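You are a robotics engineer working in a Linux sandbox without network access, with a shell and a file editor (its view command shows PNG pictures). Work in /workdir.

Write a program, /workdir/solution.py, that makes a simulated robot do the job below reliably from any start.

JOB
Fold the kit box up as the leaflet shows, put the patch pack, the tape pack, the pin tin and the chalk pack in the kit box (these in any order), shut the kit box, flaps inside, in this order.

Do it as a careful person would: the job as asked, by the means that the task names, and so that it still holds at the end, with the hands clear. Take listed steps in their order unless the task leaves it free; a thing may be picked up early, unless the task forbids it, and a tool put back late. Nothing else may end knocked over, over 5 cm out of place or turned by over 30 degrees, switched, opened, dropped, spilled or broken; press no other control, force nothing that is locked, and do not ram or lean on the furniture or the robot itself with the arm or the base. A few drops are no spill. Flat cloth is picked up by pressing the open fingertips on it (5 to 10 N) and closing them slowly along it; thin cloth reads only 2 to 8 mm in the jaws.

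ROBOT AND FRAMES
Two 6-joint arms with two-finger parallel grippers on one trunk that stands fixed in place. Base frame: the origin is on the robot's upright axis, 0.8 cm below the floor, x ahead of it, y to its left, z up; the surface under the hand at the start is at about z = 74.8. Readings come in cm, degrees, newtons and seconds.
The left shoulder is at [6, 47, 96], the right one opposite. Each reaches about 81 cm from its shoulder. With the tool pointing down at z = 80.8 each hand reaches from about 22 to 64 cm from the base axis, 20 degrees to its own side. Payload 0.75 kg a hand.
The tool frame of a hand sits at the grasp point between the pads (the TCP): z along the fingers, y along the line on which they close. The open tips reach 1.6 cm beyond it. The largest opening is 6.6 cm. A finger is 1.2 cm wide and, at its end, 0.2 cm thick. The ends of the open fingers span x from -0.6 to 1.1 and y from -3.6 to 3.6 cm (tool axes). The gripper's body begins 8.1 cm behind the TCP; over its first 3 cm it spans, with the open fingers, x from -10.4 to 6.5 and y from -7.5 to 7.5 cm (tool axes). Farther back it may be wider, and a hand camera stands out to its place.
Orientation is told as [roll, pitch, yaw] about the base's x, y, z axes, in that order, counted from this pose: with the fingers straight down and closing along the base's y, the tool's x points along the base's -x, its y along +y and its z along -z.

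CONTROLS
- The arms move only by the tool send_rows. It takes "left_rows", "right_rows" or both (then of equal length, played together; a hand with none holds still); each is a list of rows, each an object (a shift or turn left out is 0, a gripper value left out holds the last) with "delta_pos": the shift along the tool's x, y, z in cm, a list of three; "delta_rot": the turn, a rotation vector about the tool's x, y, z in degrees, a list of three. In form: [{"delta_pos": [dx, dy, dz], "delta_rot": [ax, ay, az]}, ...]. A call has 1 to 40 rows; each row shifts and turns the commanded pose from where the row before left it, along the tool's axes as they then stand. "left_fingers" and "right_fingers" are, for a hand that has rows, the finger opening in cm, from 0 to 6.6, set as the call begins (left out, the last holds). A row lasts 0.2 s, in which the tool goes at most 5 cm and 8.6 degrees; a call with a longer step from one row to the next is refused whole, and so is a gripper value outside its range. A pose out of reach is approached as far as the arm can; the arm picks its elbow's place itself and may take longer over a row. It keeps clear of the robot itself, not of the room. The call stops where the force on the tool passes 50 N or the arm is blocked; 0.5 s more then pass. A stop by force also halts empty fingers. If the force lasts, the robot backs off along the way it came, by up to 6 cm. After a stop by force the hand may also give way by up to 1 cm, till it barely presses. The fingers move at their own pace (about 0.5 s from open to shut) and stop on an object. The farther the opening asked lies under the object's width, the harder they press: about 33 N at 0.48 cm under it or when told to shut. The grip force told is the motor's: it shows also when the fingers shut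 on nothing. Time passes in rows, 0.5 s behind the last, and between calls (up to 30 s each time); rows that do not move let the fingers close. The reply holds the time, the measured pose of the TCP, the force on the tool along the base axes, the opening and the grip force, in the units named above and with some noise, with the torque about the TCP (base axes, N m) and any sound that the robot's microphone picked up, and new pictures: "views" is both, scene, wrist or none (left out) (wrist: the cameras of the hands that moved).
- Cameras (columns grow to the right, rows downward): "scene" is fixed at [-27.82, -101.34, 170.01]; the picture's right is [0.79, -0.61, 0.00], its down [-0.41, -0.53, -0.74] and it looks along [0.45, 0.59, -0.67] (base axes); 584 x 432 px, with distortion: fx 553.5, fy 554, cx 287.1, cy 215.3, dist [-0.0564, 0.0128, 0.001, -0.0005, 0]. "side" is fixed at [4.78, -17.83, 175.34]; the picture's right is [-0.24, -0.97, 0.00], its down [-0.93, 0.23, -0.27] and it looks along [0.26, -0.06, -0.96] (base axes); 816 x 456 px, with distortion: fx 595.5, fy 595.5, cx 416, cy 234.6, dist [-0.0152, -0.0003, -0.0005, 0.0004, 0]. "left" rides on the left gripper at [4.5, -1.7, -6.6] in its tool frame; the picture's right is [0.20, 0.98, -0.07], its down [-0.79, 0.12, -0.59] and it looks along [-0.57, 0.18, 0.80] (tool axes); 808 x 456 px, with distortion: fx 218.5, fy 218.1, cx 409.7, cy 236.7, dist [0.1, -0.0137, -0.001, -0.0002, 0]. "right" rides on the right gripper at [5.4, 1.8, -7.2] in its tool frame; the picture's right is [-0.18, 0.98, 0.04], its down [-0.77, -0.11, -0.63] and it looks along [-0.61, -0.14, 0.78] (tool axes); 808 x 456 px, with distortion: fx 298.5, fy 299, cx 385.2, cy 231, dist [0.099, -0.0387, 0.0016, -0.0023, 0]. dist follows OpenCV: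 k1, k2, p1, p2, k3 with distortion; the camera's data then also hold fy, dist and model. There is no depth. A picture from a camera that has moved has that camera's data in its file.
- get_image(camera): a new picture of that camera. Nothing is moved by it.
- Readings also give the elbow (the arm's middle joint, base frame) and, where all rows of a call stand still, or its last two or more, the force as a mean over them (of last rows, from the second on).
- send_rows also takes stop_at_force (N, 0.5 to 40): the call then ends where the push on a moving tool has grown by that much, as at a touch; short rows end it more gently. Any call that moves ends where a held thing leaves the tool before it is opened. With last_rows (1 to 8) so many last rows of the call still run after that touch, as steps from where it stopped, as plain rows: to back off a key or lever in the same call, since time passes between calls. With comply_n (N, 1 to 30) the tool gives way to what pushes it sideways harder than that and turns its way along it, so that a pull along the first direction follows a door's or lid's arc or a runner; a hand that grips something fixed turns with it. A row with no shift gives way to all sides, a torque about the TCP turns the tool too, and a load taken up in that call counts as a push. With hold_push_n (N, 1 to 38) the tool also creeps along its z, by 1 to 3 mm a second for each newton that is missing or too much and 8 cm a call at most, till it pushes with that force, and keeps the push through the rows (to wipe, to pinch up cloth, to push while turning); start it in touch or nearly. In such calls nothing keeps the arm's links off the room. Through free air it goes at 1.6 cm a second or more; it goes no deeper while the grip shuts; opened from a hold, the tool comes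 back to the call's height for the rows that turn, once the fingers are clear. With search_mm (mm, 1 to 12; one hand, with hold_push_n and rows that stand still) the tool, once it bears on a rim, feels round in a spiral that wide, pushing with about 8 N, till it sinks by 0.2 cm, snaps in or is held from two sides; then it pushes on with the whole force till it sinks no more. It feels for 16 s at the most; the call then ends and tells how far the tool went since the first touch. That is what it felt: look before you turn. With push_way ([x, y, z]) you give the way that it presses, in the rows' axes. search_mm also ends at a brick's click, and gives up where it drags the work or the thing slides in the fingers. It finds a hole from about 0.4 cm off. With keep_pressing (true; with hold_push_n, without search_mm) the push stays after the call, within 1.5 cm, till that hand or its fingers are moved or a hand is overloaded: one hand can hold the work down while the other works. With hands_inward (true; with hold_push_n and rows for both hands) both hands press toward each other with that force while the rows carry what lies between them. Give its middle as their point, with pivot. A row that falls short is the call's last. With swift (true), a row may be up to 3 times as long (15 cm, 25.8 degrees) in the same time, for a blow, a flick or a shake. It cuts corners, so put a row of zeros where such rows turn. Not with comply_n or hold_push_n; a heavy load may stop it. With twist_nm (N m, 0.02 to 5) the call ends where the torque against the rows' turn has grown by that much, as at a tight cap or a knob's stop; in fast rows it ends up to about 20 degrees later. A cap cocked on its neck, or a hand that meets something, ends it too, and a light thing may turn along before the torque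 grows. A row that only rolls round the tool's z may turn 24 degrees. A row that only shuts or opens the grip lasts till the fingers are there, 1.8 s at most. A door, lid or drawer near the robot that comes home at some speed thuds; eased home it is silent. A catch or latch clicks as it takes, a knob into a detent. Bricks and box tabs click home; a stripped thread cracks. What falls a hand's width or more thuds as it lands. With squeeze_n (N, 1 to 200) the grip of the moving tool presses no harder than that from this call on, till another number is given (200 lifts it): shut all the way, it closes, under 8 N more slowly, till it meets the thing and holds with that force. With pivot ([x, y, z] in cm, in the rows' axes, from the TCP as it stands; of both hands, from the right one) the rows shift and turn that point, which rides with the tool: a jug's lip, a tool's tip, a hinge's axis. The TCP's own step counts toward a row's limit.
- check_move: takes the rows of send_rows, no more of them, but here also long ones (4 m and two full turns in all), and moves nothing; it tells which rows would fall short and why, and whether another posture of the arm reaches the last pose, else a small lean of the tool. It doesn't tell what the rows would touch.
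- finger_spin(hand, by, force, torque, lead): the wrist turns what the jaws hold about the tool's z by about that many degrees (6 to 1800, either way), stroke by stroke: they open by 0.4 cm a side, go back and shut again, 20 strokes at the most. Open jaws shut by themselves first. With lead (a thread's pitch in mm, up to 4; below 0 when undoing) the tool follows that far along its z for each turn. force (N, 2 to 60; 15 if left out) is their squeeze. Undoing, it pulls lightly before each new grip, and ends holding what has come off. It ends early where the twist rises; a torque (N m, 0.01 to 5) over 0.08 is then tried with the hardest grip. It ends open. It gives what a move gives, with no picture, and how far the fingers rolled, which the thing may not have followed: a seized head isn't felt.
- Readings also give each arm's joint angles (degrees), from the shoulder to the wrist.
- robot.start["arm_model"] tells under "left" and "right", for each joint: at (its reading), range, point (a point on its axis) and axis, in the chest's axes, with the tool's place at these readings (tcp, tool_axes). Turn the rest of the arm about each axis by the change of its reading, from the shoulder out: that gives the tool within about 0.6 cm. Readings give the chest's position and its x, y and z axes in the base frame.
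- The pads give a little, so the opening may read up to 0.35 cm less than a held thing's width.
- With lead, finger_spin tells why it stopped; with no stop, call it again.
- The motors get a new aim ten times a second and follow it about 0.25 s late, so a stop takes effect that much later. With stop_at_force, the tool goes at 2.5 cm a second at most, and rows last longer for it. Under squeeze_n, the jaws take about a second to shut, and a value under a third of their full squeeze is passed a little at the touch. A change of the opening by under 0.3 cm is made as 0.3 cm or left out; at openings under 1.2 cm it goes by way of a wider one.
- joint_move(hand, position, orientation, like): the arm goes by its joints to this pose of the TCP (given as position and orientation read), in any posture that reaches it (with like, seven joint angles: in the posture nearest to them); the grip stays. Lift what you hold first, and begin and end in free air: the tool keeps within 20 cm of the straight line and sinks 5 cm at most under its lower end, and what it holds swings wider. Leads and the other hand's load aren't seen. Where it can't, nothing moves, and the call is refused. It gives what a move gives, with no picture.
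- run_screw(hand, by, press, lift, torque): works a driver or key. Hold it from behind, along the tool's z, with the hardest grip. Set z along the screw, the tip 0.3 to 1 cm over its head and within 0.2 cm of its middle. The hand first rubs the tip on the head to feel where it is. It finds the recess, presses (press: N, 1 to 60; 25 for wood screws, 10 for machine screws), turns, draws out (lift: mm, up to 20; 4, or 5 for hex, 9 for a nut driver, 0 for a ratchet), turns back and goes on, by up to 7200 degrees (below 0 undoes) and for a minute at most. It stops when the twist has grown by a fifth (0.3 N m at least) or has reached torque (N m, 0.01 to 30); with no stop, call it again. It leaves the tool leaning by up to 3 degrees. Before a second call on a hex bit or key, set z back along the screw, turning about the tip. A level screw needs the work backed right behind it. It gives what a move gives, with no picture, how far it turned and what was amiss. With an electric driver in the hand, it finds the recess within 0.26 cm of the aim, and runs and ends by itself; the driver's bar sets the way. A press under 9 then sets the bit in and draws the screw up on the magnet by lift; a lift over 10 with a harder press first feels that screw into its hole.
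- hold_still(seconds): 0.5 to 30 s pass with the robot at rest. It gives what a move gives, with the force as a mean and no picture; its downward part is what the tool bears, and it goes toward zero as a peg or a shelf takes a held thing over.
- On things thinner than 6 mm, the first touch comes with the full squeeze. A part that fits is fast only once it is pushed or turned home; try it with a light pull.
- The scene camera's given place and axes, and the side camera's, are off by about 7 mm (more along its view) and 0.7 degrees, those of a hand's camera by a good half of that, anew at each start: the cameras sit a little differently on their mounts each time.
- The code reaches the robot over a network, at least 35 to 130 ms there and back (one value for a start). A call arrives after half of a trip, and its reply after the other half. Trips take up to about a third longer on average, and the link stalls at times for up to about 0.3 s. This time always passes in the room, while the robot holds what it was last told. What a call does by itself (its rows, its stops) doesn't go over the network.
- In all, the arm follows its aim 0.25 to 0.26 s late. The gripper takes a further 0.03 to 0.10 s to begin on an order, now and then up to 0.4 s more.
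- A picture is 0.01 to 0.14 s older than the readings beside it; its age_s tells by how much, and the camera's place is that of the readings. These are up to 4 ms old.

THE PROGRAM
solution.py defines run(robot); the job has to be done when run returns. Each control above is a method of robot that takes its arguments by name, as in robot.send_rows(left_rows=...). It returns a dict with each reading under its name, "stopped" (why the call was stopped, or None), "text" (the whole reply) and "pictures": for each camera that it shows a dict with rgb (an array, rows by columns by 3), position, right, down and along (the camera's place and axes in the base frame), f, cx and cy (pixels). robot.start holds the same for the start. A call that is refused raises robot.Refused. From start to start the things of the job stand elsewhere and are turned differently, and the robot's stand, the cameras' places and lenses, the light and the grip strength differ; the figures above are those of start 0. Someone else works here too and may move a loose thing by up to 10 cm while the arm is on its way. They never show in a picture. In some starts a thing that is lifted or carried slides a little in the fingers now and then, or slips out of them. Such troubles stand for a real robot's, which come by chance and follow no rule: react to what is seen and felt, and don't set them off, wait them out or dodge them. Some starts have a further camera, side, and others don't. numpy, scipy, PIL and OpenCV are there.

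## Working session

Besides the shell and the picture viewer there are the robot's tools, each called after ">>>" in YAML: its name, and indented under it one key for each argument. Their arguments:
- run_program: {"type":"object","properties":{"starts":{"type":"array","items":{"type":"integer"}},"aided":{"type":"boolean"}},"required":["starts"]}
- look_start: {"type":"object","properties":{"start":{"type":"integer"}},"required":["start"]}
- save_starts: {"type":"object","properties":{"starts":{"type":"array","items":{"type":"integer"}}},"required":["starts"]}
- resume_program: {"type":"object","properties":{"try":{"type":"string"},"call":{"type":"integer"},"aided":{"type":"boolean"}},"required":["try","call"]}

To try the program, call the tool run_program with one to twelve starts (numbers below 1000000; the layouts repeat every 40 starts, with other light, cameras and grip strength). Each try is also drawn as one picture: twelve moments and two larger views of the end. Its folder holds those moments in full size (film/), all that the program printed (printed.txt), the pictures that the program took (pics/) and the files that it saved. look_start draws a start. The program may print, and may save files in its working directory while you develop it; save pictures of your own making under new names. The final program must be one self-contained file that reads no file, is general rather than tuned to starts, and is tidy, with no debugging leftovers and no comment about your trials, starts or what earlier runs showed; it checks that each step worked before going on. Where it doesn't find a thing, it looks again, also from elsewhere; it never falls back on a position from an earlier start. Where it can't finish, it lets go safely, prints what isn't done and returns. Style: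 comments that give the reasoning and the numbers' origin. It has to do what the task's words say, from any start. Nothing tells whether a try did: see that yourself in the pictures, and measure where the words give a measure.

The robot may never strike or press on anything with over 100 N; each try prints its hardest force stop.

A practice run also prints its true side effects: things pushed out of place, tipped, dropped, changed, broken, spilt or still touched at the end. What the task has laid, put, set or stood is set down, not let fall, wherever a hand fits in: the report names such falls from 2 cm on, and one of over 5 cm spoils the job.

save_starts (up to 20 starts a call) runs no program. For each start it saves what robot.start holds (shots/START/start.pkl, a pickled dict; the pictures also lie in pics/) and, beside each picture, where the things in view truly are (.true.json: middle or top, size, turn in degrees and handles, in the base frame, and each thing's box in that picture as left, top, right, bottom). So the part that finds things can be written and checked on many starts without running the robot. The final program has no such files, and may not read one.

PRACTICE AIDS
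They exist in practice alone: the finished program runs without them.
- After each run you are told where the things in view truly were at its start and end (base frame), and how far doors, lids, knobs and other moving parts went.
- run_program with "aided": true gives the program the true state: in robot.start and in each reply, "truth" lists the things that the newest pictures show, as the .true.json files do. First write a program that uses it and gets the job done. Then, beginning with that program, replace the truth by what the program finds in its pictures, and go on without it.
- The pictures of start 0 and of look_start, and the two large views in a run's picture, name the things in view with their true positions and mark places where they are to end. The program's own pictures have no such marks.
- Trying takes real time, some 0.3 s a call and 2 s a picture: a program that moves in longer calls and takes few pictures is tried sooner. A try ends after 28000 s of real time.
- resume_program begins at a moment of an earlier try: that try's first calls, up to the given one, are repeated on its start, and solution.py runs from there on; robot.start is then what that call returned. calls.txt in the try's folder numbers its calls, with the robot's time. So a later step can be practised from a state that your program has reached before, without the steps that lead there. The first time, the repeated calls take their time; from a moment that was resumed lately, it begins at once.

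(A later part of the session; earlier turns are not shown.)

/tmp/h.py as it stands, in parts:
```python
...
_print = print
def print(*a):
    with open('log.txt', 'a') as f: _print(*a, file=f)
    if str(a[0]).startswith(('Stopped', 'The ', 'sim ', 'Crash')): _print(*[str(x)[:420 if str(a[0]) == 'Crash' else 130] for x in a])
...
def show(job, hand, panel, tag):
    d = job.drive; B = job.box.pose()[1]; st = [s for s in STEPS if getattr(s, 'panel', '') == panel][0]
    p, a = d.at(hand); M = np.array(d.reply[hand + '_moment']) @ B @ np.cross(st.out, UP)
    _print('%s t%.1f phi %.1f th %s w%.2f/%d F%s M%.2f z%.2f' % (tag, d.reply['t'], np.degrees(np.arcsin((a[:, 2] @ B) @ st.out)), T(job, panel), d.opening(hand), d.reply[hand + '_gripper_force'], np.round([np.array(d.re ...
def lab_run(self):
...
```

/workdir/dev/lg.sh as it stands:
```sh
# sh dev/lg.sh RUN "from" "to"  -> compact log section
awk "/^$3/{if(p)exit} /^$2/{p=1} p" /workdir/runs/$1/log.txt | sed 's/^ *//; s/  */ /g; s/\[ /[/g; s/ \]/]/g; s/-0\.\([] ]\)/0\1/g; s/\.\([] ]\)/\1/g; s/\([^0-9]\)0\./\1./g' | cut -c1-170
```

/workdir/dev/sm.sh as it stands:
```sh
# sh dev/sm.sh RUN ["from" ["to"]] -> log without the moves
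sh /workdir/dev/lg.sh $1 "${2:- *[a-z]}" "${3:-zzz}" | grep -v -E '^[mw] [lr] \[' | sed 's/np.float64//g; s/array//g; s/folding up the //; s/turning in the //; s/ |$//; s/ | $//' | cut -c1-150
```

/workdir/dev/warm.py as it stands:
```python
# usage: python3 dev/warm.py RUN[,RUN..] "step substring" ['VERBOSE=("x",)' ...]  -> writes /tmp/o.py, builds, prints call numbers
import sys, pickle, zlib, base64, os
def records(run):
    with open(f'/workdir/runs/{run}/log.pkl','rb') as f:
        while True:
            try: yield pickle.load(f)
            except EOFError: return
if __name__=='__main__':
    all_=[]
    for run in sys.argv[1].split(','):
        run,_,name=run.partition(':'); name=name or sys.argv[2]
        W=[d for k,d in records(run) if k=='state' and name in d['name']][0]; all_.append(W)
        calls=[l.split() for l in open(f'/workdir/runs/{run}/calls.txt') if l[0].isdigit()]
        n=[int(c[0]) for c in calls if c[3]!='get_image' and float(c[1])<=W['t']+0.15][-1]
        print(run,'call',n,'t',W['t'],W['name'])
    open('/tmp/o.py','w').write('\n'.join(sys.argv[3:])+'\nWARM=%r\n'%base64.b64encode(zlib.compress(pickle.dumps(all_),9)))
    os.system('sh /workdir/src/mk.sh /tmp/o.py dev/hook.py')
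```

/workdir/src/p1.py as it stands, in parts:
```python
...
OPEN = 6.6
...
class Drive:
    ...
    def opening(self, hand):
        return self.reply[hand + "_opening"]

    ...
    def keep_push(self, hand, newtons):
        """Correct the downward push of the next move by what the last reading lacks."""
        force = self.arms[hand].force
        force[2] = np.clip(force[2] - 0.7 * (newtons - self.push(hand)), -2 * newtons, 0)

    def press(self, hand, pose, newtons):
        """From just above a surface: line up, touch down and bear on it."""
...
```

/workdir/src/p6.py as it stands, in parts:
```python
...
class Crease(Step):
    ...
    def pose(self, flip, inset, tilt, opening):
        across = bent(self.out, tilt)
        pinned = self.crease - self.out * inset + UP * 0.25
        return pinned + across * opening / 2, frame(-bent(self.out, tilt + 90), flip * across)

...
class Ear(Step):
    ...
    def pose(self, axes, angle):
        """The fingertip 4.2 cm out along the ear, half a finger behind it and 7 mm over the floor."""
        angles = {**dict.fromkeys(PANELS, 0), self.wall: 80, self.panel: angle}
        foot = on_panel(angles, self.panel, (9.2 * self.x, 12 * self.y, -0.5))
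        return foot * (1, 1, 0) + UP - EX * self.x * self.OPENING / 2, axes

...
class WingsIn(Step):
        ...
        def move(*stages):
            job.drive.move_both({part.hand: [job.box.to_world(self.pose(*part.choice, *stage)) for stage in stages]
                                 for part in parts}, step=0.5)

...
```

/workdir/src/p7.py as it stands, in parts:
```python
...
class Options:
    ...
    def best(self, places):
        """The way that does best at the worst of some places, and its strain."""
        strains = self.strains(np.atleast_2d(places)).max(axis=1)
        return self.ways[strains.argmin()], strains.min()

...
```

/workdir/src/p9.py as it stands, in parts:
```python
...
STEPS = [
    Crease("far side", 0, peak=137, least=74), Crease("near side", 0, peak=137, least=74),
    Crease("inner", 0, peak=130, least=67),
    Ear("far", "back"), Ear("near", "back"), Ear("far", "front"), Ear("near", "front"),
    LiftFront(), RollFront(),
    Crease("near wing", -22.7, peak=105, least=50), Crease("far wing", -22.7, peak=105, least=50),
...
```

```bash
cd /workdir && cat > dev/t15.py <<'EOF'
# lever stages: opening/push per stage
import glob,re,sys
for f in sorted(glob.glob('/workdir/runs/%s/log.txt'%sys.argv[1])):
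    L=open(f).read().split('\n'); step=''; i=0; out=[]
    def parse(l):
        m=re.search(r'^\s+([mw]) ([lr]) .*F\[(.*?)\] w([\d.]+)/(\d+) t(-?[\d.]+)',l)
        return m and (m[1],m[2],[int(x) for x in m[3].split()],float(m[4]),int(m[5]),abs(float(m[6])))
    for i,l in enumerate(L):
        if l and l[0]!=' ': step=''.join(w[0] for w in l.split()[3:]) if l.startswith('folding') else ''
        p=parse(l)
        if step and p and p[5]<4 and p[4]>=10 and parse(L[i-1]) and parse(L[i-1])[4]<3 and parse(L[i-1])[3]>6.4 and (len(sys.argv)<3 or step in sys.argv[2].split(',')):
            s=[]; j=i
            while j<i+17 and parse(L[j]): s.append(parse(L[j])); j+=1
            ok=j==i+17; ax=1 if step in 'it' else 0
            f1=lambda q:'%.1f/%d/%d'%(q[3],abs(q[2][ax]),q[2][2])
            print(f.split('/')[-2][-3:],step,p[1],*[f1(q) for q in (s[::4] if ok else s[:1]+s[1:][-3:])],'ok' if ok else '@%d '%(3*len(s)-6)+('slip' if 'slip' in L[j] else L[j][48:62]))
EOF
python3 dev/t15.py '070*' | grep -v " ok$" | cut -c1-90; python3 dev/t15.py '070*' | grep -c " ok$"
```

```text
125 nw r 6.3/7/30 6.2/10/37 4.0/1/28 0.0/1/30 @12 slip
125 nw r 6.2/6/26 5.9/11/33 5.9/4/29 2.1/3/26 @12 slip
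125 nw r 6.3/8/32 6.2/10/33 4.0/1/25 0.8/1/30 @12 slip
125 nw r 6.3/6/36 6.2/9/35 6.2/8/36 3.6/2/27 @9 slip
125 nw r 6.2/6/34 6.2/9/34 6.2/9/36 3.5/1/28 @9 slip
125 nw r 6.2/7/27 6.2/10/35 3.8/3/25 1.1/2/34 @12 slip
125 nw r 6.3/8/27 6.2/9/33 3.9/1/28 1.2/2/30 @12 slip
136 ns r 6.1/5/28 6.0/8/36 6.0/8/38 3.4/2/31 @15 slip
136 ns r 6.1/4/28 6.1/7/34 6.0/7/36 2.9/1/30 @15 slip
136 ns r 6.1/5/28 6.1/6/30 6.1/7/33 2.6/3/24 @12 slip
136 ns r 5.9/3/25 5.8/8/37 5.2/6/36 3.1/4/33 @24 slip
136 nw r 5.9/3/20 5.8/10/36 4.8/3/31 2.2/1/29 @15 slip
136 fw r 6.2/5/36 6.2/5/40 6.2/6/37 2.8/2/35 @12 slip
136 fw r 6.5/2/32 6.4/3/42 4.1/2/34 1.2/1/34 @15 slip
136 t r 6.0/3/24 6.0/8/34 5.1/2/27 1.5/2/28 @12 slip
138 ns r 5.9/5/29 5.8/10/40 5.8/11/40 4.5/1/26 @21 slip
138 nw r 6.0/4/26 5.9/9/32 5.9/11/36 2.5/1/27 @12 slip
138 nw r 6.1/5/31 5.8/10/41 5.7/11/41 2.4/1/25 @30 slip
138 t r 6.0/6/26 5.9/11/34 5.9/12/37 2.7/1/25 @12 slip
142 fs r 6.5/5/39 6.4/7/38 6.4/5/40 3.3/0/32 @15 slip
142 ns r 6.0/5/26 5.9/10/40 5.9/10/40 1.5/2/26 @24 slip
142 fw r 6.4/1/28 5.8/0/39 5.7/1/39 5.6/0/36 @39 e held thing l
142 t r 6.0/3/29 5.9/8/33 5.9/7/36 0.9/2/28 @12 slip
142 t r 6.1/4/24 6.1/5/34 6.0/6/36 3.8/1/32 @12 slip
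142 t r 6.1/3/25 6.0/8/34 6.0/8/37 2.4/0/28 @12 slip
142 t r 6.1/5/29 6.1/8/35 6.0/8/35 1.2/3/28 @12 slip
142 t r 6.2/4/28 5.9/8/40 5.8/8/40 2.7/1/27 @30 slip
149 fs r 6.3/5/36 6.1/3/43 6.0/3/37 1.7/4/25 @30 slip
149 ns r 6.0/4/22 5.8/11/40 5.8/11/40 2.5/1/26 @27 slip
149 nw r 6.1/4/28 6.1/8/29 6.0/9/33 3.7/0/26 @9 slip
149 nw r 6.1/4/26 6.1/11/36 4.3/0/27 0.0/1/29 @12 slip
149 nw r 6.2/6/27 6.2/7/32 6.1/9/35 2.7/1/29 @12 slip
149 nw r 6.1/7/28 6.0/10/35 5.2/5/34 1.3/1/29 @12 slip
149 nw r 6.2/5/27 5.9/11/40 5.9/9/39 3.1/1/28 @27 slip
149 t r 6.2/4/22 6.2/9/33 4.9/2/29 2.1/1/33 @12 slip
149 t r 6.1/5/26 6.1/9/36 6.0/9/37 2.6/2/27 @12 slip
149 t r 6.1/6/24 6.0/9/35 6.0/9/40 2.9/1/27 @15 slip
151 ns r 6.2/4/29 6.1/9/40 6.1/10/42 3.8/1/30 @21 slip
152 nw r 6.2/7/26 5.6/12/42 3.8/2/26 1.0/2/18 @39 slip
156 ns r 6.0/2/25 5.8/6/38 5.8/7/41 3.0/2/32 @30 slip
157 nw r 5.9/5/25 5.8/9/38 5.7/10/40 3.4/0/27 @21 slip
158 fs r 6.2/1/33 6.1/9/39 6.1/7/39 2.5/6/38 @12 slip
158 fs r 6.1/1/35 6.1/8/40 6.0/9/40 3.4/1/39 @15 slip
158 fs r 6.1/0/31 5.1/13/39 5.0/15/39 5.0/14/38 @24 e held thing l
158 i r 6.2/6/31 5.5/12/41 5.5/11/39 5.5/11/33 @36 e held thing l
158 nw r 6.2/6/29 6.1/9/34 6.1/9/36 1.9/2/27 @12 slip
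158 nw r 6.0/7/28 5.9/10/34 5.9/9/35 3.0/1/28 @12 slip
158 nw r 6.2/8/29 6.1/8/34 4.4/3/31 2.0/3/33 @12 slip
158 nw r 6.2/5/28 6.1/7/34 6.0/9/38 2.5/2/26 @12 slip
158 nw r 6.1/8/29 6.1/9/36 6.0/9/36 2.4/0/27 @12 slip
158 nw r 6.1/6/28 6.0/9/36 5.8/2/30 2.9/2/27 @12 slip
158 nw r 5.8/5/28 5.3/10/37 4.1/5/32 1.9/1/32 @18 slip
159 fs r 6.3/4/32 6.2/10/30 6.2/10/35 6.2/11/38 @6 e force on the
159 fs r 6.3/7/33 6.2/8/42 6.2/8/40 3.0/7/45 @18 slip
159 fw r 6.4/7/33 6.4/8/39 6.4/9/36 6.3/8/42 @6 e force on the
159 fw r 6.2/7/30 6.2/9/35 6.2/9/37 6.2/10/37 @6 e force on the
159 t r 6.1/5/35 6.0/9/32 6.0/8/35 3.8/4/32 @12 slip
61
```

```bash
cd /workdir
cat > /tmp/l.py <<'EOF'
def LAB(job, self, hand, flip):
    self = [s for s in STEPS if s.name.endswith('near wing')][0]
    (part,), st = job.planner.options[self].best(job.box.place); hand, flip = part.hand, part.choice
    drive, inset = job.drive, 6.2 - self.width
    S = lambda tag: show(job, hand, self.panel, tag)
    job.press(hand, self.pose(flip, inset, -0.5, OPEN), OPEN, 33); S('p')
    for t0 in (-1.2, -1.8, -2.4, -3, -3.6, -4.2, -5, -4.2, -3.6, -3, -2.4, -1.8, -1.2):
        drive.keep_push(hand, 33)
        job.move(hand, self.pose(flip, inset, t0, OPEN)); S('t%.1f' % t0)
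    try:
        drive.arms[hand].force -= job.box.pose()[1] @ self.out * 7
        drive.move(hand); S('lean')
        drive.move(hand, fingers=0, squeeze_n=14, still=5); S('sq')
        for tilt in range(0, 22, 3):
            job.move(hand, self.pose(flip, inset, tilt, drive.opening(hand))); S('  m')
            drive.keep_push(hand, 39)
            if drive.opening(hand) < 3.9: break
    except Setback as e: _print(e)
EOF
cat dev/hook.py dev/lab1.py /tmp/l.py > /tmp/h.py; python3 dev/warm.py 063_start125,063_start138,063_start142 "far side" && sh src/mk.sh /tmp/o.py /tmp/h.py; sh dev/lg.sh 070_start125 "folding up the near wing" zzz | head -22 | cut -c1-100
```

```text
063_start125 call 85 t 191.2 folding up the far side
063_start138 call 84 t 172.8 folding up the far side
063_start142 call 83 t 184.8 folding up the far side
folding up the near wing
m r [-9.8 -22.8 .9] e[-.1 -.1 .1] F[0 2 2] w6.58/0 t-1.2 
m r [-9.7 -22.9 .2] e[0 -.2 0] F[-1 -1 4] w6.55/0 t-1.4 
m r [-9.7 -22.9 .2] e[0 -.2 0] F[-2 -1 20] w6.55/0 t-1.5 
m r [-9.7 -22.9 .1] e[0 -.2 0] F[-3 -2 25] w6.55/0 t-1.6 
m r [-9.7 -22.9 .1] e[0 -.2 0] F[-4 -4 28] w6.55/0 t-1.6 
m r [-9.7 -22.9 .1] e[0 -.2 0] F[-2 -3 31] w6.55/0 t-1.6 
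m r [-9.6 -22.9 .1] e[.1 -.2 -.1] F[-7 0 29] w6.47/0 t-1.7 
m r [-9.6 -22.9 .1] e[.1 -.2 0] F[-7 0 30] w6.27/13 t-1.8 
m r [-9.6 -22.9 .2] e[-.1 -.2 -.1] F[-9 -1 29] w6.24/12 t-.6 
m r [-9.6 -22.9 .3] e[-.1 -.2 -.1] F[-9 -2 34] w6.24/12 t2.2 nw=5
m r [-9.6 -22.9 .5] e[-.1 -.2 -.1] F[-10 -3 37] w6.19/14 t5.4 nw=10
m r [-8.7 -23 .5] e[.8 -.3 -.2] F[-1 2 28] w4.00/0 t7.6 nw=0
m r [-7.2 -23.3 .2] e[1.2 -.6 -.4] F[1 4 30] w.00/0 t10.6 
the panel's edge slipped off the finger
m r [-8.3 -22.8 9] e[.1 -.1 0] F[1 0 -3] w.00/0 t12.1 
[1435] look .58 [43.1 0 -7.5] d[-.1 0 -.1] nw=0(0) |
m r [-9.7 -22.7 1] e[0 0 .1] F[1 1 1] w6.60/0 t-1.5 
m r [-9.6 -22.7 .2] e[.1 0 0] F[1 1 3] w6.58/0 t-1.5 
m r [-9.6 -22.7 .2] e[.1 0 0] F[0 1 24] w6.58/0 t-1.5 
m r [-9.6 -22.7 .1] e[.1 0 0] F[-2 0 31] w6.55/0 t-1.7 
m r [-9.6 -22.7 .1] e[.1 0 0] F[-7 1 28] w6.50/0 t-1.7 
```

>>> resume_program:
  try: "063_start125"
  call: 85
  aided: true

```text
start 125: the program ran to its end; ended at 236 s after 44 calls; force stops 0; side effects: none; picture: runs/071_start125/film.png
truly, at the start (base frame, cm): kit box middle [42.7, -12.5, 75.1], turned 160.0 degrees; patch pack middle [47.2, 18.7, 75.9], turned 76.0 degrees; kit box inside top [42.6, -12.6, 75.3], turned 160.0 degrees; tape pack middle [53.5, 31.0, 75.8], turned -157.0 degrees; pin tin middle [38.8, 21.2, 76.0], turned -86.0 degrees; chalk pack middle [37.7, 10.1, 75.8], turned 64.0 degrees; side wall middle [38.3, 38.9, 81.2], turned -66.0 degrees; kit box right side middle [32.0, -8.6, 75.1], turned to -0.0 degrees (shut 90.0, open 0.0); kit box right back ear middle [28.4, -18.7, 75.1], turned to 0.0 degrees (shut 90.0, open 0.0); side wall middle [35.8, 44.4, 81.2], turned -66.0 degrees; kit box right front ear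 middle [35.7, 1.5, 75.1], turned to -0.0 degrees (shut 90.0, open 0.0); slotted block middle [37.0, 41.7, 76.2], turned -66.0 degrees; kit box inner wall middle [48.4, 3.3, 75.1], turned to -0.0 degrees (shut 90.0, open 0.0); kit box back wall middle [39.0, -22.6, 75.1], turned to -0.0 degrees (shut 90.0, open 0.0); kit box wall top middle [47.4, 0.5, 75.1], turned to -0.0 degrees (shut 90.0, open 0.0); kit box right lid wing middle [25.8, -29.2, 75.1], turned to 0.0 degrees (shut 90.0, open 0.0)
truly, at the end (base frame, cm): kit box middle [40.7, -11.6, 75.6], turned 165.0 degrees; patch pack middle [47.2, 18.7, 75.9], turned 76.0 degrees; kit box inside top [40.7, -11.8, 75.8], turned 165.0 degrees; tape pack middle [53.5, 31.0, 75.8], turned -157.0 degrees; pin tin middle [38.8, 21.2, 76.0], turned -86.0 degrees; chalk pack middle [37.7, 10.2, 75.8], turned 64.0 degrees; kit box right lid wing middle [25.3, -29.7, 75.1], turned to 0.1 degrees (shut 90.0, open 0.0); kit box lid middle [35.3, -32.0, 75.1], turned to 1.3 degrees (shut 90.0, open 0.0); kit box lid flap middle [32.8, -41.5, 75.1], turned to 0.1 degrees (shut 90.0, open 0.0); kit box back wall middle [37.9, -22.0, 75.2], turned to 1.3 degrees (shut 90.0, open 0.0); kit box right back ear middle [27.0, -19.1, 75.2], turned to 1.1 degrees (shut 90.0, open 0.0); kit box left lid wing middle [45.1, -35.0, 75.1], turned to 0.1 degrees (shut 90.0, open 0.0); kit box left back ear middle [48.9, -24.9, 75.2], turned to 1.2 degrees (shut 90.0, open 0.0); kit box right side middle [29.8, -8.7, 75.7], turned to 0.7 degrees (shut 90.0, open 0.0); side wall middle [35.8, 44.4, 81.2], turned -66.0 degrees; side wall middle [38.3, 38.9, 81.2], turned -66.0 degrees
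truly, parts that move: kit box right side turns from 90 (shut) to 0 (open) degrees: -0 at the start, -0 to 0.9 on the way, 0.7 at the end; kit box right back ear turns from 90 (shut) to 0 (open) degrees: 0 at the start, 0 to 1.1 on the way, 1.1 at the end; kit box right front ear turns from 90 (shut) to 0 (open) degrees: -0 at the start, -0 to -0 on the way, -0 at the end; kit box inner wall turns from 90 (shut) to 0 (open) degrees: -0 at the start, -0 to -0 on the way, -0 at the end; kit box back wall turns from 90 (shut) to 0 (open) degrees: -0 at the start, -3.2 to 1.3 on the way, 1.3 at the end; kit box wall top turns from 90 (shut) to 0 (open) degrees: -0 at the start, -0 to -0 on the way, -0 at the end; kit box right lid wing turns from 90 (shut) to 0 (open) degrees: 0 at the start, 0 to 0.1 on the way, 0.1 at the end; kit box front wall turns from 90 (shut) to 0 (open) degrees: -0 at the start, -0 to -0 on the way, -0 at the end
p t216.4 phi -0.7 th 0.1 w6.60/0 F[-2 28] M-0.99 z0.12
t-1.2 t217.2 phi -1.3 th 0.1 w6.58/0 F[ 0 28] M-0.89 z0.08
t-1.8 t218.1 phi -1.3 th 0.1 w6.58/0 F[ 0 29] M-0.90 z0.08
t-2.4 t218.9 phi -1.3 th 0.1 w6.58/0 F[ 1 28] M-0.88 z0.08
t-3.0 t219.8 phi -1.3 th 0.1 w6.58/0 F[ 0 29] M-0.88 z0.08
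t-3.6 t220.6 phi -1.3 th 0.1 w6.58/0 F[ 0 29] M-0.86 z0.08
t-4.2 t221.5 phi -1.3 th 0.1 w6.58/0 F[ 1 29] M-0.88 z0.08
t-5.0 t222.3 phi -1.3 th 0.1 w6.58/0 F[ 0 29] M-0.90 z0.08
t-4.2 t223.2 phi -1.0 th 0.1 w6.60/0 F[ 0 36] M-1.41 z0.09
t-3.6 t224.0 phi -0.5 th 0.1 w6.60/0 F[ 0 30] M-1.24 z0.12
t-3.0 t225.1 phi 0.0 th 0.1 w6.60/0 F[ 0 28] M-1.10 z0.17
t-2.4 t226.0 phi 0.8 th 0.1 w6.60/0 F[-1 28] M-1.04 z0.21
t-1.8 t226.8 phi 1.3 th 0.1 w6.60/0 F[ 0 28] M-0.99 z0.23
t-1.2 t227.7 phi 1.9 th 0.1 w6.60/0 F[ 1 27] M-1.01 z0.27
lean t228.5 phi 2.0 th 0.1 w6.55/0 F[ 4 30] M-0.84 z0.27
sq t233.2 phi 2.9 th 0.0 w0.00/0 F[-1  5] M-0.07 z-0.44
  m t234.2 phi 5.9 th 0.1 w0.00/0 F[15 15] M-0.08 z-1.05
end t235.8 phi -3.2 th None w0.00/0 F[ 0 -3] M0.03 z9.20
sim 235 real 44
```

```bash
cd /workdir && grep -v "^      m" runs/071_start125/log.txt | cut -c1-300 | head; sed -i "s/^    _print('%s t%.1f phi/    [_print(l[:200]) for l in d.reply['text'].split('\\\\n') if 'short' in l or 'reach' in l]\n&/" dev/lab1.py; cat dev/hook.py dev/lab1.py /tmp/l.py > /tmp/h.py; python3 dev/warm.py 070_start125,070_start158 "near wing" && sh src/mk.sh /tmp/o.py /tmp/h.py; for s in 136 142 156; do sh dev/lg.sh 070_start$s "bringing" zzz | head -32 | cut -c1-130; echo; done
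```

```text
lab
sim 235 real 44
070_start125 call 635 t 1389.1 folding up the near wing
070_start158 call 854 t 1793.9 folding up the near wing
bringing the lid's wings inside
moving the box to [34.0, -6.0, -37.5]
m r [-8.7 .1 3.3] e[-.1 .1 0] F[0 1 1] w3.55/0 t1.4 
m r [-8.8 0 2.8] e[-.2 0 -.5] F[1 2 3] w.20/24 t1.8 
m r [-8.7 -.1 3.2] e[-.1 -.1 -.1] F[1 -2 1] w.20/24 t1.5 
m r [-8.6 -.1 3.2] e[0 -.1 -.1] F[-1 -2 1] w2.18/0 t1.5 
m r [-8.6 -.1 9] e[-.1 -.1 0] F[0 1 -2] w2.18/0 t1.6 
[2664] look .57 [33.9 -5.8 -38.4] d[-.1 .2 -.9] |
m l [-13.9 -16 15.8] e[.1 -.3 0] F[1 -2 1] w.00/0 t-27.8 
m r [10.2 -14 14.4] e[.2 -.1 -.1] F[3 4 -2] w.00/4 t-22.4 l [-10.2 -14.1 14.5] e[-.2 -.1 -.1] F[-4 5 0] w.00/0 t-27.4 
m r [8.1 -13.7 14.6] e[.3 0 0] F[6 3 -2] w.00/4 t-22.5 l [-8 -13.8 14.5] e[-.2 -.1 -.1] F[-8 5 0] w.00/0 t-27.4 fw=96 nw=99
m r [8.2 8.3 7.4] e[.4 -.1 0] F[1 -5 2] w.00/4 t-22.8 l [-7.9 8.4 7.2] e[-.1 0 -.2] F[-2 0 3] w.00/0 t-27.4 li=54 fw=93 nw=94
w r [8.2 8.3 7.4] e[.4 -.1 0] F[1 -5 1] w.00/4 t-22.9 l [-7.9 8.4 7.2] e[-.1 0 -.2] F[-2 0 3] w.00/0 t-27.5 
m r [11.9 8.3 7.2] e[-.1 -.1 -.1] F[-2 -6 1] w.00/4 t-22.5 l [-12.1 8.5 7.2] e[-.1 .1 -.1] F[4 -1 -2] w.00/0 t-27.7 fw=62
m l [-12 2.4 9.2] e[0 0 -.1] F[1 -1 -4] w.00/0 t-27.8 
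m r [12.1 2.3 9.4] e[.1 -.1 .1] F[1 0 -2] w.00/4 t-22.4 
[2721] look .72 [36.7 -1.8 -36.6] d[-.9 -.6 1.8] ba=49(44?) li=23(28) tu=104(103) fw=62(62) nw=66(63) |
moving the box to [34.0, -6.0, -37.5]
m r [8.8 .1 3.3] e[.1 .1 0] F[0 2 2] w3.47/0 t.3 
m r [8.7 0 3.2] e[0 0 -.1] F[-1 0 4] w.20/32 t.5 
m r [8.6 0 3.2] e[-.1 0 -.1] F[0 4 9] w.20/32 t.5 
m r [8.7 -.1 3.1] e[0 -.1 -.2] F[0 1 1] w2.18/0 t.6 
m r [8.7 -.1 9.1] e[0 -.1 .1] F[0 1 -3] w2.18/0 t.6 
[2764] look .63 [33.9 -6 -37.6] d[-.1 0 -.1] |
m l [-14 -15.5 15.8] e[0 -.3 -.1] F[1 0 1] w.00/0 t-27.7 
m r [10.2 -13.5 14.4] e[.2 -.1 -.1] F[2 3 -1] w.00/25 t-22.5 l [-10 -13.4 14.4] e[0 0 0] F[-4 4 0] w.00/0 t-27.5 
m r [8.2 -13.1 14.5] e[.4 -.1 -.1] F[6 2 0] w.00/24 t-22.5 l [-8.1 -13.2 14.5] e[-.3 -.2 -.1] F[-8 5 1] w.00/0 t-27.5 ba=43 fw=96 
m r [8.2 8.1 7.2] e[.4 -.3 -.2] F[1 -6 2] w.00/24 t-22.8 l [-7.9 8.5 7.3] e[-.1 .1 -.1] F[-2 0 3] w.00/0 t-27.4 li=57 nw=94
w r [8.2 8.2 7.2] e[.4 -.2 -.2] F[1 -6 1] w.00/25 t-22.7 l [-7.9 8.5 7.3] e[-.1 .1 -.1] F[-1 1 2] w.00/0 t-27.4 
m r [12.1 8.3 7.1] e[.1 -.1 -.3] F[-3 -6 1] w.00/24 t-22.4 l [-11.8 8.3 7.3] e[.2 -.1 0] F[3 -2 -3] w.00/0 t-27.7 fw=84 nw=84
m l [-11.9 2.3 9.4] e[.1 -.1 0] F[1 0 -4] w.00/0 t-27.4 
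m r [12 2.4 9.4] e[0 0 .1] F[0 1 -3] w.00/24 t-22.8 li=47

bringing the lid's wings inside
moving the box to [36.0, -6.0, -37.5]
m l [-8.5 .2 3.2] e[0 .2 -.1] F[0 0 2] w3.50/0 t-1.8 
m l [-8.6 .2 3.1] e[0 .2 -.2] F[-1 6 3] w.19/23 t-1.8 
m l [-8.5 .1 3.1] e[0 .1 -.2] F[0 2 1] w.19/23 t-1.9 
m l [-8.5 .1 3.1] e[.1 .1 -.2] F[-2 1 0] w2.21/0 t-1.8 
m l [-8.7 .1 9.1] e[-.1 .1 .1] F[1 -1 -2] w2.21/0 t-1.9 
[2336] look .45 [36.2 -5.8 -37.3] d[.2 .2 .2] |
[2365] look .54 [36.1 -6.2 -37] d[.1 -.2 .5] |
[2365] look6 .54 [36.1 -6.2 -37] d[.1 -.2 .5] |
[2365] look13 .55 [36.1 -6.2 -37] d[.1 -.2 .5] |
m l [-13.9 -16.5 15.1] e[.1 0 -.1] F[-4 4 0] w.00/18 t-27.8 
m r [10.2 -14.9 14] e[.2 -.1 0] F[4 3 -2] w.00/0 t-22.6 l [-10.3 -14.9 13.9] e[-.3 -.1 -.1] F[-5 5 1] w.00/17 t-27.4 
m r [8.2 -14.7 14.1] e[.4 -.1 0] F[6 3 -1] w.00/0 t-22.2 l [-8.1 -14.8 13.9] e[-.3 -.2 -.2] F[-8 5 0] w.00/17 t-27.4 fw=98 nw=99
m r [8.1 8.3 7.3] e[.3 -.1 -.1] F[0 -7 0] w.00/0 t-22.8 l [-7.9 8.2 7.2] e[-.1 -.2 -.1] F[-2 -2 2] w.00/18 t-27.4 li=54 fw=92
w r [8.1 8.3 7.2] e[.3 -.1 -.1] F[1 -6 0] w.00/0 t-22.8 l [-7.9 8.3 7.2] e[-.1 -.1 -.1] F[-2 0 2] w.00/18 t-27.4 
m r [11.8 8.4 7.2] e[-.2 0 -.1] F[-2 -6 1] w.00/0 t-22.7 l [-12 8.7 7.2] e[0 .3 -.1] F[4 -2 -2] w.00/18 t-27.7 fw=63 nw=64
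m r [12 2.5 9.3] e[0 .1 -.1] F[1 1 -2] w.00/0 t-22.5 
m l [-12.1 2.5 9.3] e[-.1 .1 0] F[0 0 -2] w.00/18 t-27.5 
[2425] look .71 [38.2 -2.8 -35] d[-1.5 -1.4 2] ba=47(41?) li=24(27) tu=84(79) fw=63(63) nw=84(64) |
moving the box to [36.0, -6.0, -37.5]
m r [8.7 -.1 3.3] e[0 -.1 0] F[0 2 1] w3.47/0 t.7 
m r [8.6 -.1 3.1] e[-.1 -.1 -.2] F[-1 -6 2] w.19/23 t.8 
m r [8.7 .1 3.2] e[0 .1 -.1] F[-1 -2 5] w.19/23 t.8 
m r [8.7 0 3.1] e[0 0 -.2] F[0 -2 0] w2.21/0 t.9 
m r [8.8 0 9.1] e[.1 0 .1] F[0 0 -3] w2.21/0 t.7 
[2459] look .56 [36.1 -5.8 -38.3] d[.1 .2 -.8] |
m l [-14 -15.1 16] e[0 0 -.1] F[-4 3 0] w.00/17 t-27.4 
m r [10.2 -13.4 14.6] e[.2 -.1 0] F[2 4 -1] w.00/16 t-22.5 l [-10.2 -13.4 14.6] e[-.2 -.1 -.1] F[-5 3 0] w.00/17 t-27.2 
m r [8.2 -13.1 14.7] e[.4 0 -.1] F[5 4 0] w.00/15 t-22.5 l [-8.1 -13.2 14.7] e[-.3 -.2 -.1] F[-7 5 0] w.00/17 t-27.2 fw=96 nw=99
m r [8.2 8.3 7.3] e[.4 -.1 0] F[1 -6 2] w.00/16 t-22.8 l [-7.9 8.1 7.3] e[-.1 -.3 0] F[-2 -1 3] w.00/17 t-27.3 li=57 fw=92
w r [8.2 8.3 7.3] e[.4 -.1 0] F[1 -6 1] w.00/16 t-22.8 l [-7.9 8.1 7.3] e[-.1 -.3 0] F[-3 -1 2] w.00/17 t-27.3 

bringing the lid's wings inside
moving the box to [34.0, -6.0, -37.5]
m r [8.6 0 3.3] e[-.1 0 0] F[1 1 1] w3.60/0 t.1 
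m r [8.4 -.1 2.9] e[-.2 -.1 -.4] F[-5 -7 2] w.19/33 t.4 
m r [8.6 -.1 3] e[0 -.1 -.3] F[0 2 1] w.19/32 t.3 
m r [8.6 -.1 2.9] e[0 -.1 -.4] F[-1 1 -1] w2.17/0 t.3 
m r [8.6 0 9] e[0 0 0] F[0 1 -4] w2.17/0 t.3 
[2245] look .65 [34.1 -5.8 -38] d[.1 .2 -.5] |
m l [-13.9 -15.5 15.8] e[.1 -.2 .1] F[-2 2 1] w.00/0 t-28.3 
m r [10.2 -13.6 14.3] e[.2 -.1 0] F[3 4 -2] w.00/26 t-22.8 l [-10.1 -13.5 14.2] e[-.1 .1 -.1] F[-4 4 0] w.00/0 t-27.7 
m r [8.1 -13.4 14.4] e[.3 -.1 0] F[4 3 0] w.00/26 t-22.4 l [-8.1 -13.4 14.2] e[-.3 -.1 -.1] F[-8 5 0] w.00/0 t-27.4 fw=95 nw=94
m r [8.2 8.5 7.4] e[.4 .1 .1] F[1 -5 1] w.00/26 t-22.6 l [-7.9 8.3 7.1] e[-.1 -.1 -.2] F[-3 0 1] w.00/0 t-27.2 ba=1 li=24 nw=97
w r [8.2 8.5 7.4] e[.4 .1 .1] F[2 -6 1] w.00/25 t-22.6 l [-7.9 8.4 7.1] e[-.1 0 -.2] F[-3 0 1] w.00/0 t-27.2 
m r [11.9 8.4 7.3] e[-.1 0 -.1] F[-2 -6 0] w.00/25 t-22.7 l [-12 8.5 7.3] e[0 .1 0] F[3 -2 -2] w.00/0 t-27.5 fw=61 nw=63
m l [-12.1 2.5 9.2] e[-.1 .1 -.1] F[0 -1 -3] w.00/0 t-27.4 
m r [11.9 2.6 9.3] e[-.1 .2 0] F[1 2 -2] w.00/25 t-22.6 
[2315] look .12 [39.3 1 -26.8] d[1.6 2.1 11.2] ba=83(3) li=85(24) tu=104(103) fw=68(61) nw=75(63) |
[2332] look .18 [39.6 2.6 -51.9] d[1.9 3.7 -13.9] ba=86(3) li=72(24) tu=108(103) fw=69(61) nw=65(63) |
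[2332] look6 .30 [41.7 3.2 -35.8] d[3.9 4.3 2.2] ba=89(3) li=29(24) tu=80(103) fw=88(61) nw=48(63) |
[2332] look13 .08 [33.8 5.3 -14.3] d[-4 6.4 23.7] ba=85(3) li=60(24) tu=32(103) fw=40(61) nw=40(63) |
[2376] look6 .21 [41.4 5 -49.5] d[3.6 6.1 -11.6] ba=88(3) li=92(24) tu=19(103) fw=80(61) nw=81(63) |
[2376] look13 .22 [41.3 5 -49.6] d[3.6 6.1 -11.6] ba=88(3) li=91(24) tu=19(103) fw=79(61) nw=85(63) |
[2376] look20 .22 [41.8 6.5 32.9] d[4.1 7.6 70.9] ba=88(3) li=78(24) tu=83(103) fw=87(61) nw=57(63) |
Stopped: the box is not to be made out in the pictures Not done: bringing the lid's wings inside; shutting the lid.
sim 2417 real 2295
```

```bash
cd /workdir
sh dev/lg.sh 063_start132 "bringing" "shutting" | grep -E "^[mw] r.* l " | sed -E 's/ w\.00\/[0-9]+ t-?[0-9.]+//g' | cut -c1-150; cat dev/pk.py; ls runs/070_start156/film
```

```text
m r [12 -13.1 14.7] e[0 0 0] F[2 0 2] l [-12 -13 14.6] e[0 .1 -.1] F[0 -1 1] 
m r [10.1 -13 14.7] e[.1 0 0] F[3 4 -1] l [-10.1 -12.9 14.5] e[-.1 .1 -.2] F[-5 5 0] 
m r [8.3 -12.8 14.8] e[.5 -.1 0] F[6 4 0] l [-8.2 -12.9 14.6] e[-.4 -.1 -.2] F[-8 5 0] fw=97 nw=96
m r [8.1 -8.3 15.2] e[.3 -.1 0] F[3 -4 1] l [-8.2 -8.6 14.9] e[-.4 -.3 -.2] F[2 -5 -1] ba=55 li=35
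m r [8.2 -3 14.4] e[.4 -.1 0] F[2 -4 -1] l [-8.1 -3.4 14.3] e[-.3 -.5 -.1] F[2 -4 -1] ba=71 nw=98
m r [8.3 .7 13.1] e[.5 -.1 0] F[2 -5 0] l [-8.1 .2 13.2] e[-.3 -.6 .1] F[2 -4 0] ba=81
m r [8.4 3.2 11.9] e[.6 -.1 0] F[2 -6 1] l [-8 2.9 12.1] e[-.2 -.5 .2] F[0 -4 0] li=39
m r [8.6 5.1 10.7] e[.8 -.1 0] F[2 -5 1] l [-7.9 4.7 10.9] e[-.1 -.5 .2] F[2 -4 0] li=43 fw=95 nw=96
m r [8.6 6.7 9] e[.8 -.2 -.1] F[2 -7 0] l [-8 6.3 9.3] e[-.2 -.6 .1] F[-4 -1 4] li=52
m r [8.6 8.2 7.2] e[.8 -.2 -.1] F[2 -6 1] l [-8 7.9 7.4] e[-.2 -.5 .1] F[-3 -1 3] ba=90 li=60
w r [8.6 8.2 7.2] e[.8 -.2 -.1] F[2 -6 0] l [-8 7.9 7.4] e[-.2 -.5 .1] F[-3 -1 4] 
m r [12 8.2 7.2] e[0 -.1 -.1] F[-2 -7 1] l [-12 8.5 7.4] e[0 .1 0] F[5 -2 -2] fw=87 nw=88
# peek pictures (side/scene) between two sim times: python3 dev/pk.py RUN t0 t1 [cols] [every]
import sys,glob,json,os,numpy as np
from PIL import Image,ImageDraw
sys.path.insert(0,'/workdir/dev')
from warm import records
run,t0,t1=sys.argv[1],float(sys.argv[2]),float(sys.argv[3]); cols=int((sys.argv[4:] or [3])[0]); ev=int((sys.argv[5:] or [1])[0])
calls=[l.split() for l in open(f'/workdir/runs/{run}/calls.txt') if l[0].isdigit()]
T=[float(c[1]) for c in calls if c[3]=='get_image']
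F=sorted([f for f in glob.glob(f'/workdir/runs/{run}/pics/*_s*.png')],key=lambda f:int(os.path.basename(f).split('_')[0]))
n=min(len(T),len(F)); P=[(t,f) for t,f in zip(T[-n:],F[-n:]) if t0<=t<=t1][::ev]
c=[d['box'] for k,d in records(run) if k=='state' and d['t']<=t1][-1]; c=np.array([*c['place'][:2],c['table']+6])
for k,d in records(run):
    if k in('look','near') and d['t']<=t0+10: c[:2]=d['before'][0][:2]
W=400; M=Image.new('RGB',(W*cols,W*-(-len(P)//cols)))
for i,(t,f) in enumerate(P):
    J=json.load(open(f[:-3]+'json')); v=c-J['position']; z=v@J['along']; u=J['cx']+J['f']*(v@J['right'])/z; w=J['cy']+J['f']*(v@J['down'])/z; r=J['f']*22/z
    im=Image.open(f).convert('RGB').crop((int(u-r),int(w-r),int(u+r),int(w+r))).resize((W,W),Image.LANCZOS); ImageDraw.Draw(im).text((3,3),str(t),fill=(255,255,0)); M.paste(im,(i%cols*W,i//cols*W))
M.save('/workdir/pics/m.png'); print(len(T),len(F),[t for t,f in P])
00_0s.png
01_52s.png
02_124s.png
03_213s.png
04_328s.png
05_522s.png
06_804s.png
07_1003s.png
08_1245s.png
09_1532s.png
10_1984s.png
11_2418s.png
```

View /workdir/runs/070_start156/film.png

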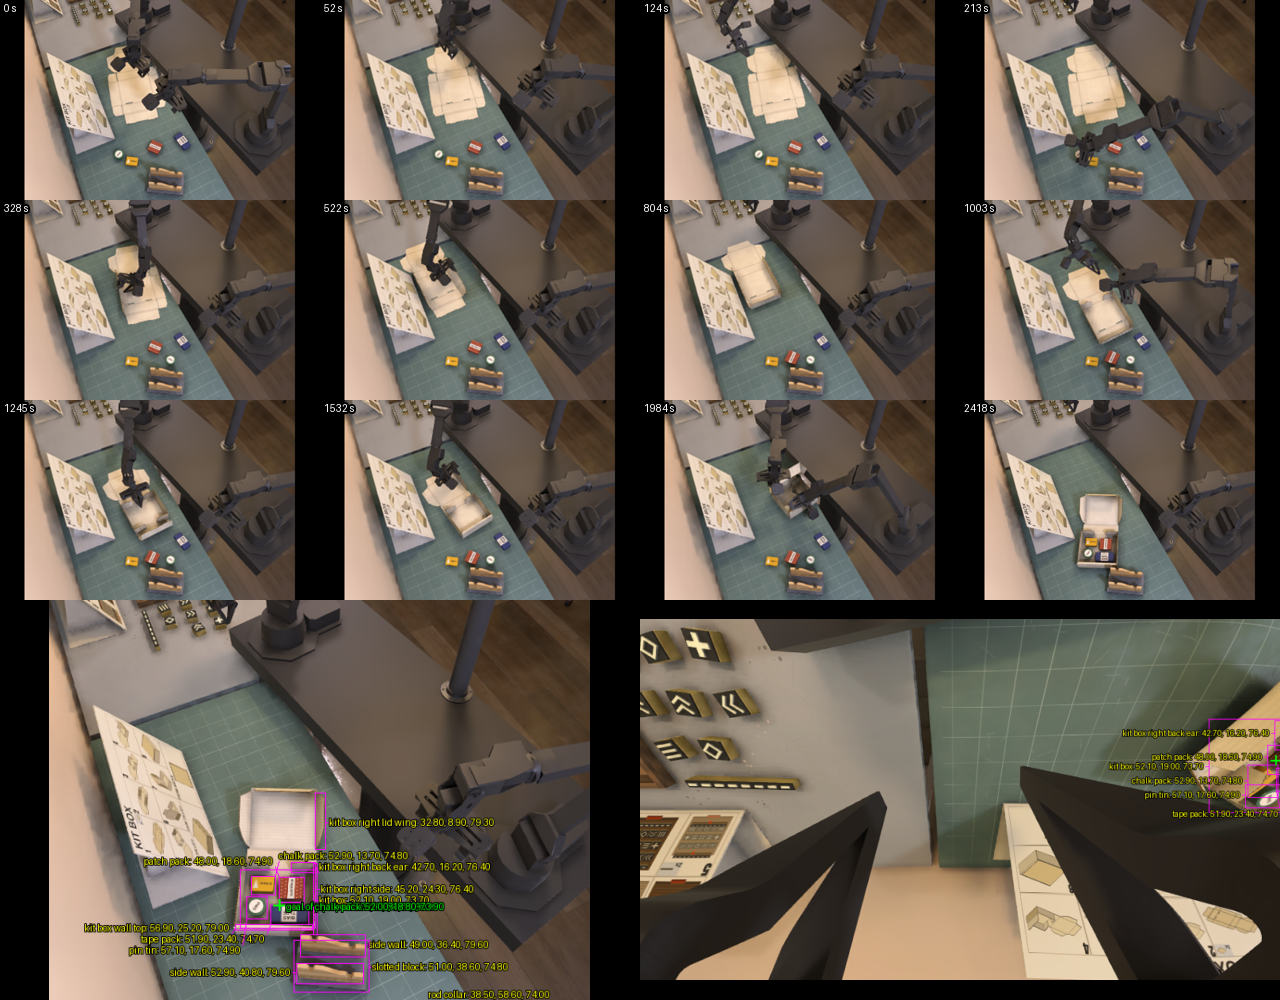

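```bash
cd /workdir; for r in runs/070* runs/063_start147; do sh dev/sm.sh ${r#runs/} "bringing" | grep "ba=" | cut -c1-140 | sed "s/^/${r##*t} /; s/look.*d\[/d[/" | head -3; done; sh dev/sm.sh 070_start142 "folding up the tuck" "bringing" | grep -E "tu=|^[a-z]" | grep -v find | cut -c1-110; grep -c LAB solution.py
```

```text
136 [2721] d[-.9 -.6 1.8] ba=49(44?) li=23(28) tu=104(103) fw=62(62) nw=66(63)
136 [2828] d[-1.4 -.5 -1.6] ba=48(42) li=24(29) tu=104(103) fw=63(62) nw=66(63)
136 [2932] d[-1.3 -.3 -2.6] ba=48(42) li=25(30) tu=104(103) fw=63(62) nw=66(63)
138 [2678] d[-1.2 -1.3 -2.9] ba=89(43?) li=57(29) tu=93(101) fw=88(63) nw=68(63)
138 [2702] d[1.7 -1.3 -13.5] ba=44(43) li=28(29) tu=102(101) fw=64(63) nw=63(63)
138 [2702] d[1.7 -1.3 -13.5] ba=44(43) li=28(29) tu=101(101) fw=64(63) nw=63(63)
142 [2425] d[-1.5 -1.4 2] ba=47(41?) li=24(27) tu=84(79) fw=63(63) nw=84(64)
142 [2521] d[-1.9 -1.6 .3] ba=43(43?) li=30(29) tu=84(79) fw=62(63) nw=66(64)
142 [2619] d[-1.8 -1.5 -.2] ba=44(43?) li=29(29) tu=80(79) fw=61(63) nw=84(64)
148 [2666] d[-.3 -1 3.1] ba=90(42?) li=58(59) tu=106(103) fw=79(87) nw=88(88)
148 [2727] d[.1 0 -.3] ba=91(90) li=91(92)
149 [2775] d[-1.6 -1.2 -3.3] ba=43(43?) li=18(25) tu=99(94) fw=68(66) nw=66(63)
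149 [2878] d[-1.2 -1.2 -1.9] ba=87(39?) li=60(57) tu=94(94) fw=88(87) nw=87(89)
149 [2947] d[0 -.2 -.1] ba=94(90) li=90(92)
152 [2326] d[-.6 -1 1] ba=89(40?) li=57(56) tu=103(103) fw=80(87) nw=88(88)
152 [2393] d[0 .1 -.4] ba=90(90?) li=92(92)
156 [2315] d[1.6 2.1 11.2] ba=83(3) li=85(24) tu=104(103) fw=68(61) nw=75(63)
156 [2332] d[1.9 3.7 -13.9] ba=86(3) li=72(24) tu=108(103) fw=69(61) nw=65(63)
156 [2332] d[3.9 4.3 2.2] ba=89(3) li=29(24) tu=80(103) fw=88(61) nw=48(63)
157 [2480] d[-1.1 -1.4 -1] ba=90(42?) li=56(56) tu=100(101) fw=87(87) nw=88(87)
157 [2552] d[.1 .2 -.4] ba=90(89?) li=93(93)
159 [2397] d[-1.1 -2.2 -4.2] ba=89(41?) li=51(52) tu=93(93) fw=83(87) nw=87(87)
159 [2460] d[-.1 .1 -.6] ba=90(90) li=92(92)
147 [2358] d[-.8 -.5 1.5] ba=85(90) li=61(56) tu=86(84) fw=88(87) nw=88(88)
147 [2403] d[0 -.1 -.5] ba=90(90) li=72(72)
147 [2464] d[0 0 .1] ba=89(89) li=93(93)
tuck
the panel's edge slipped off the finger
[1687] look .78 [37.2 1.2 .9] d[-.5 -1.1 .1] tu=1(0)
the panel's edge slipped off the finger
[1722] look .79 [36.9 1.4 .7] d[-.2 .3 -.1] tu=1(0)
the panel's edge slipped off the finger
[1757] look .80 [36.5 .9 .9] d[-.4 -.5 .2] tu=0(0)
the panel's edge slipped off the finger
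[1794] look .79 [35.9 -.1 1.2] d[-.6 -1.1 .3] tu=0(0)
the panel's edge slipped off the finger
[1836] look .74 [35 -.4 1.7] d[-.9 -.3 .5] tu=9(14)
moving the box to [38.0, 2.0, 15.0]
[1943] look .70 [37.6 2.3 14.7] d[-.4 .4 .2] tu=45(45)
[1996] look .76 [37.5 2.3 15] d[-.1 .1 .2] tu=99(97)
raising the back wall and the lid
packing the tape pack
packing the pin tin
packing the patch pack
[2259] look .49 [37.4 2.9 16.4] d[0 -.3 .7] | tu=79
packing the chalk pack
4
```

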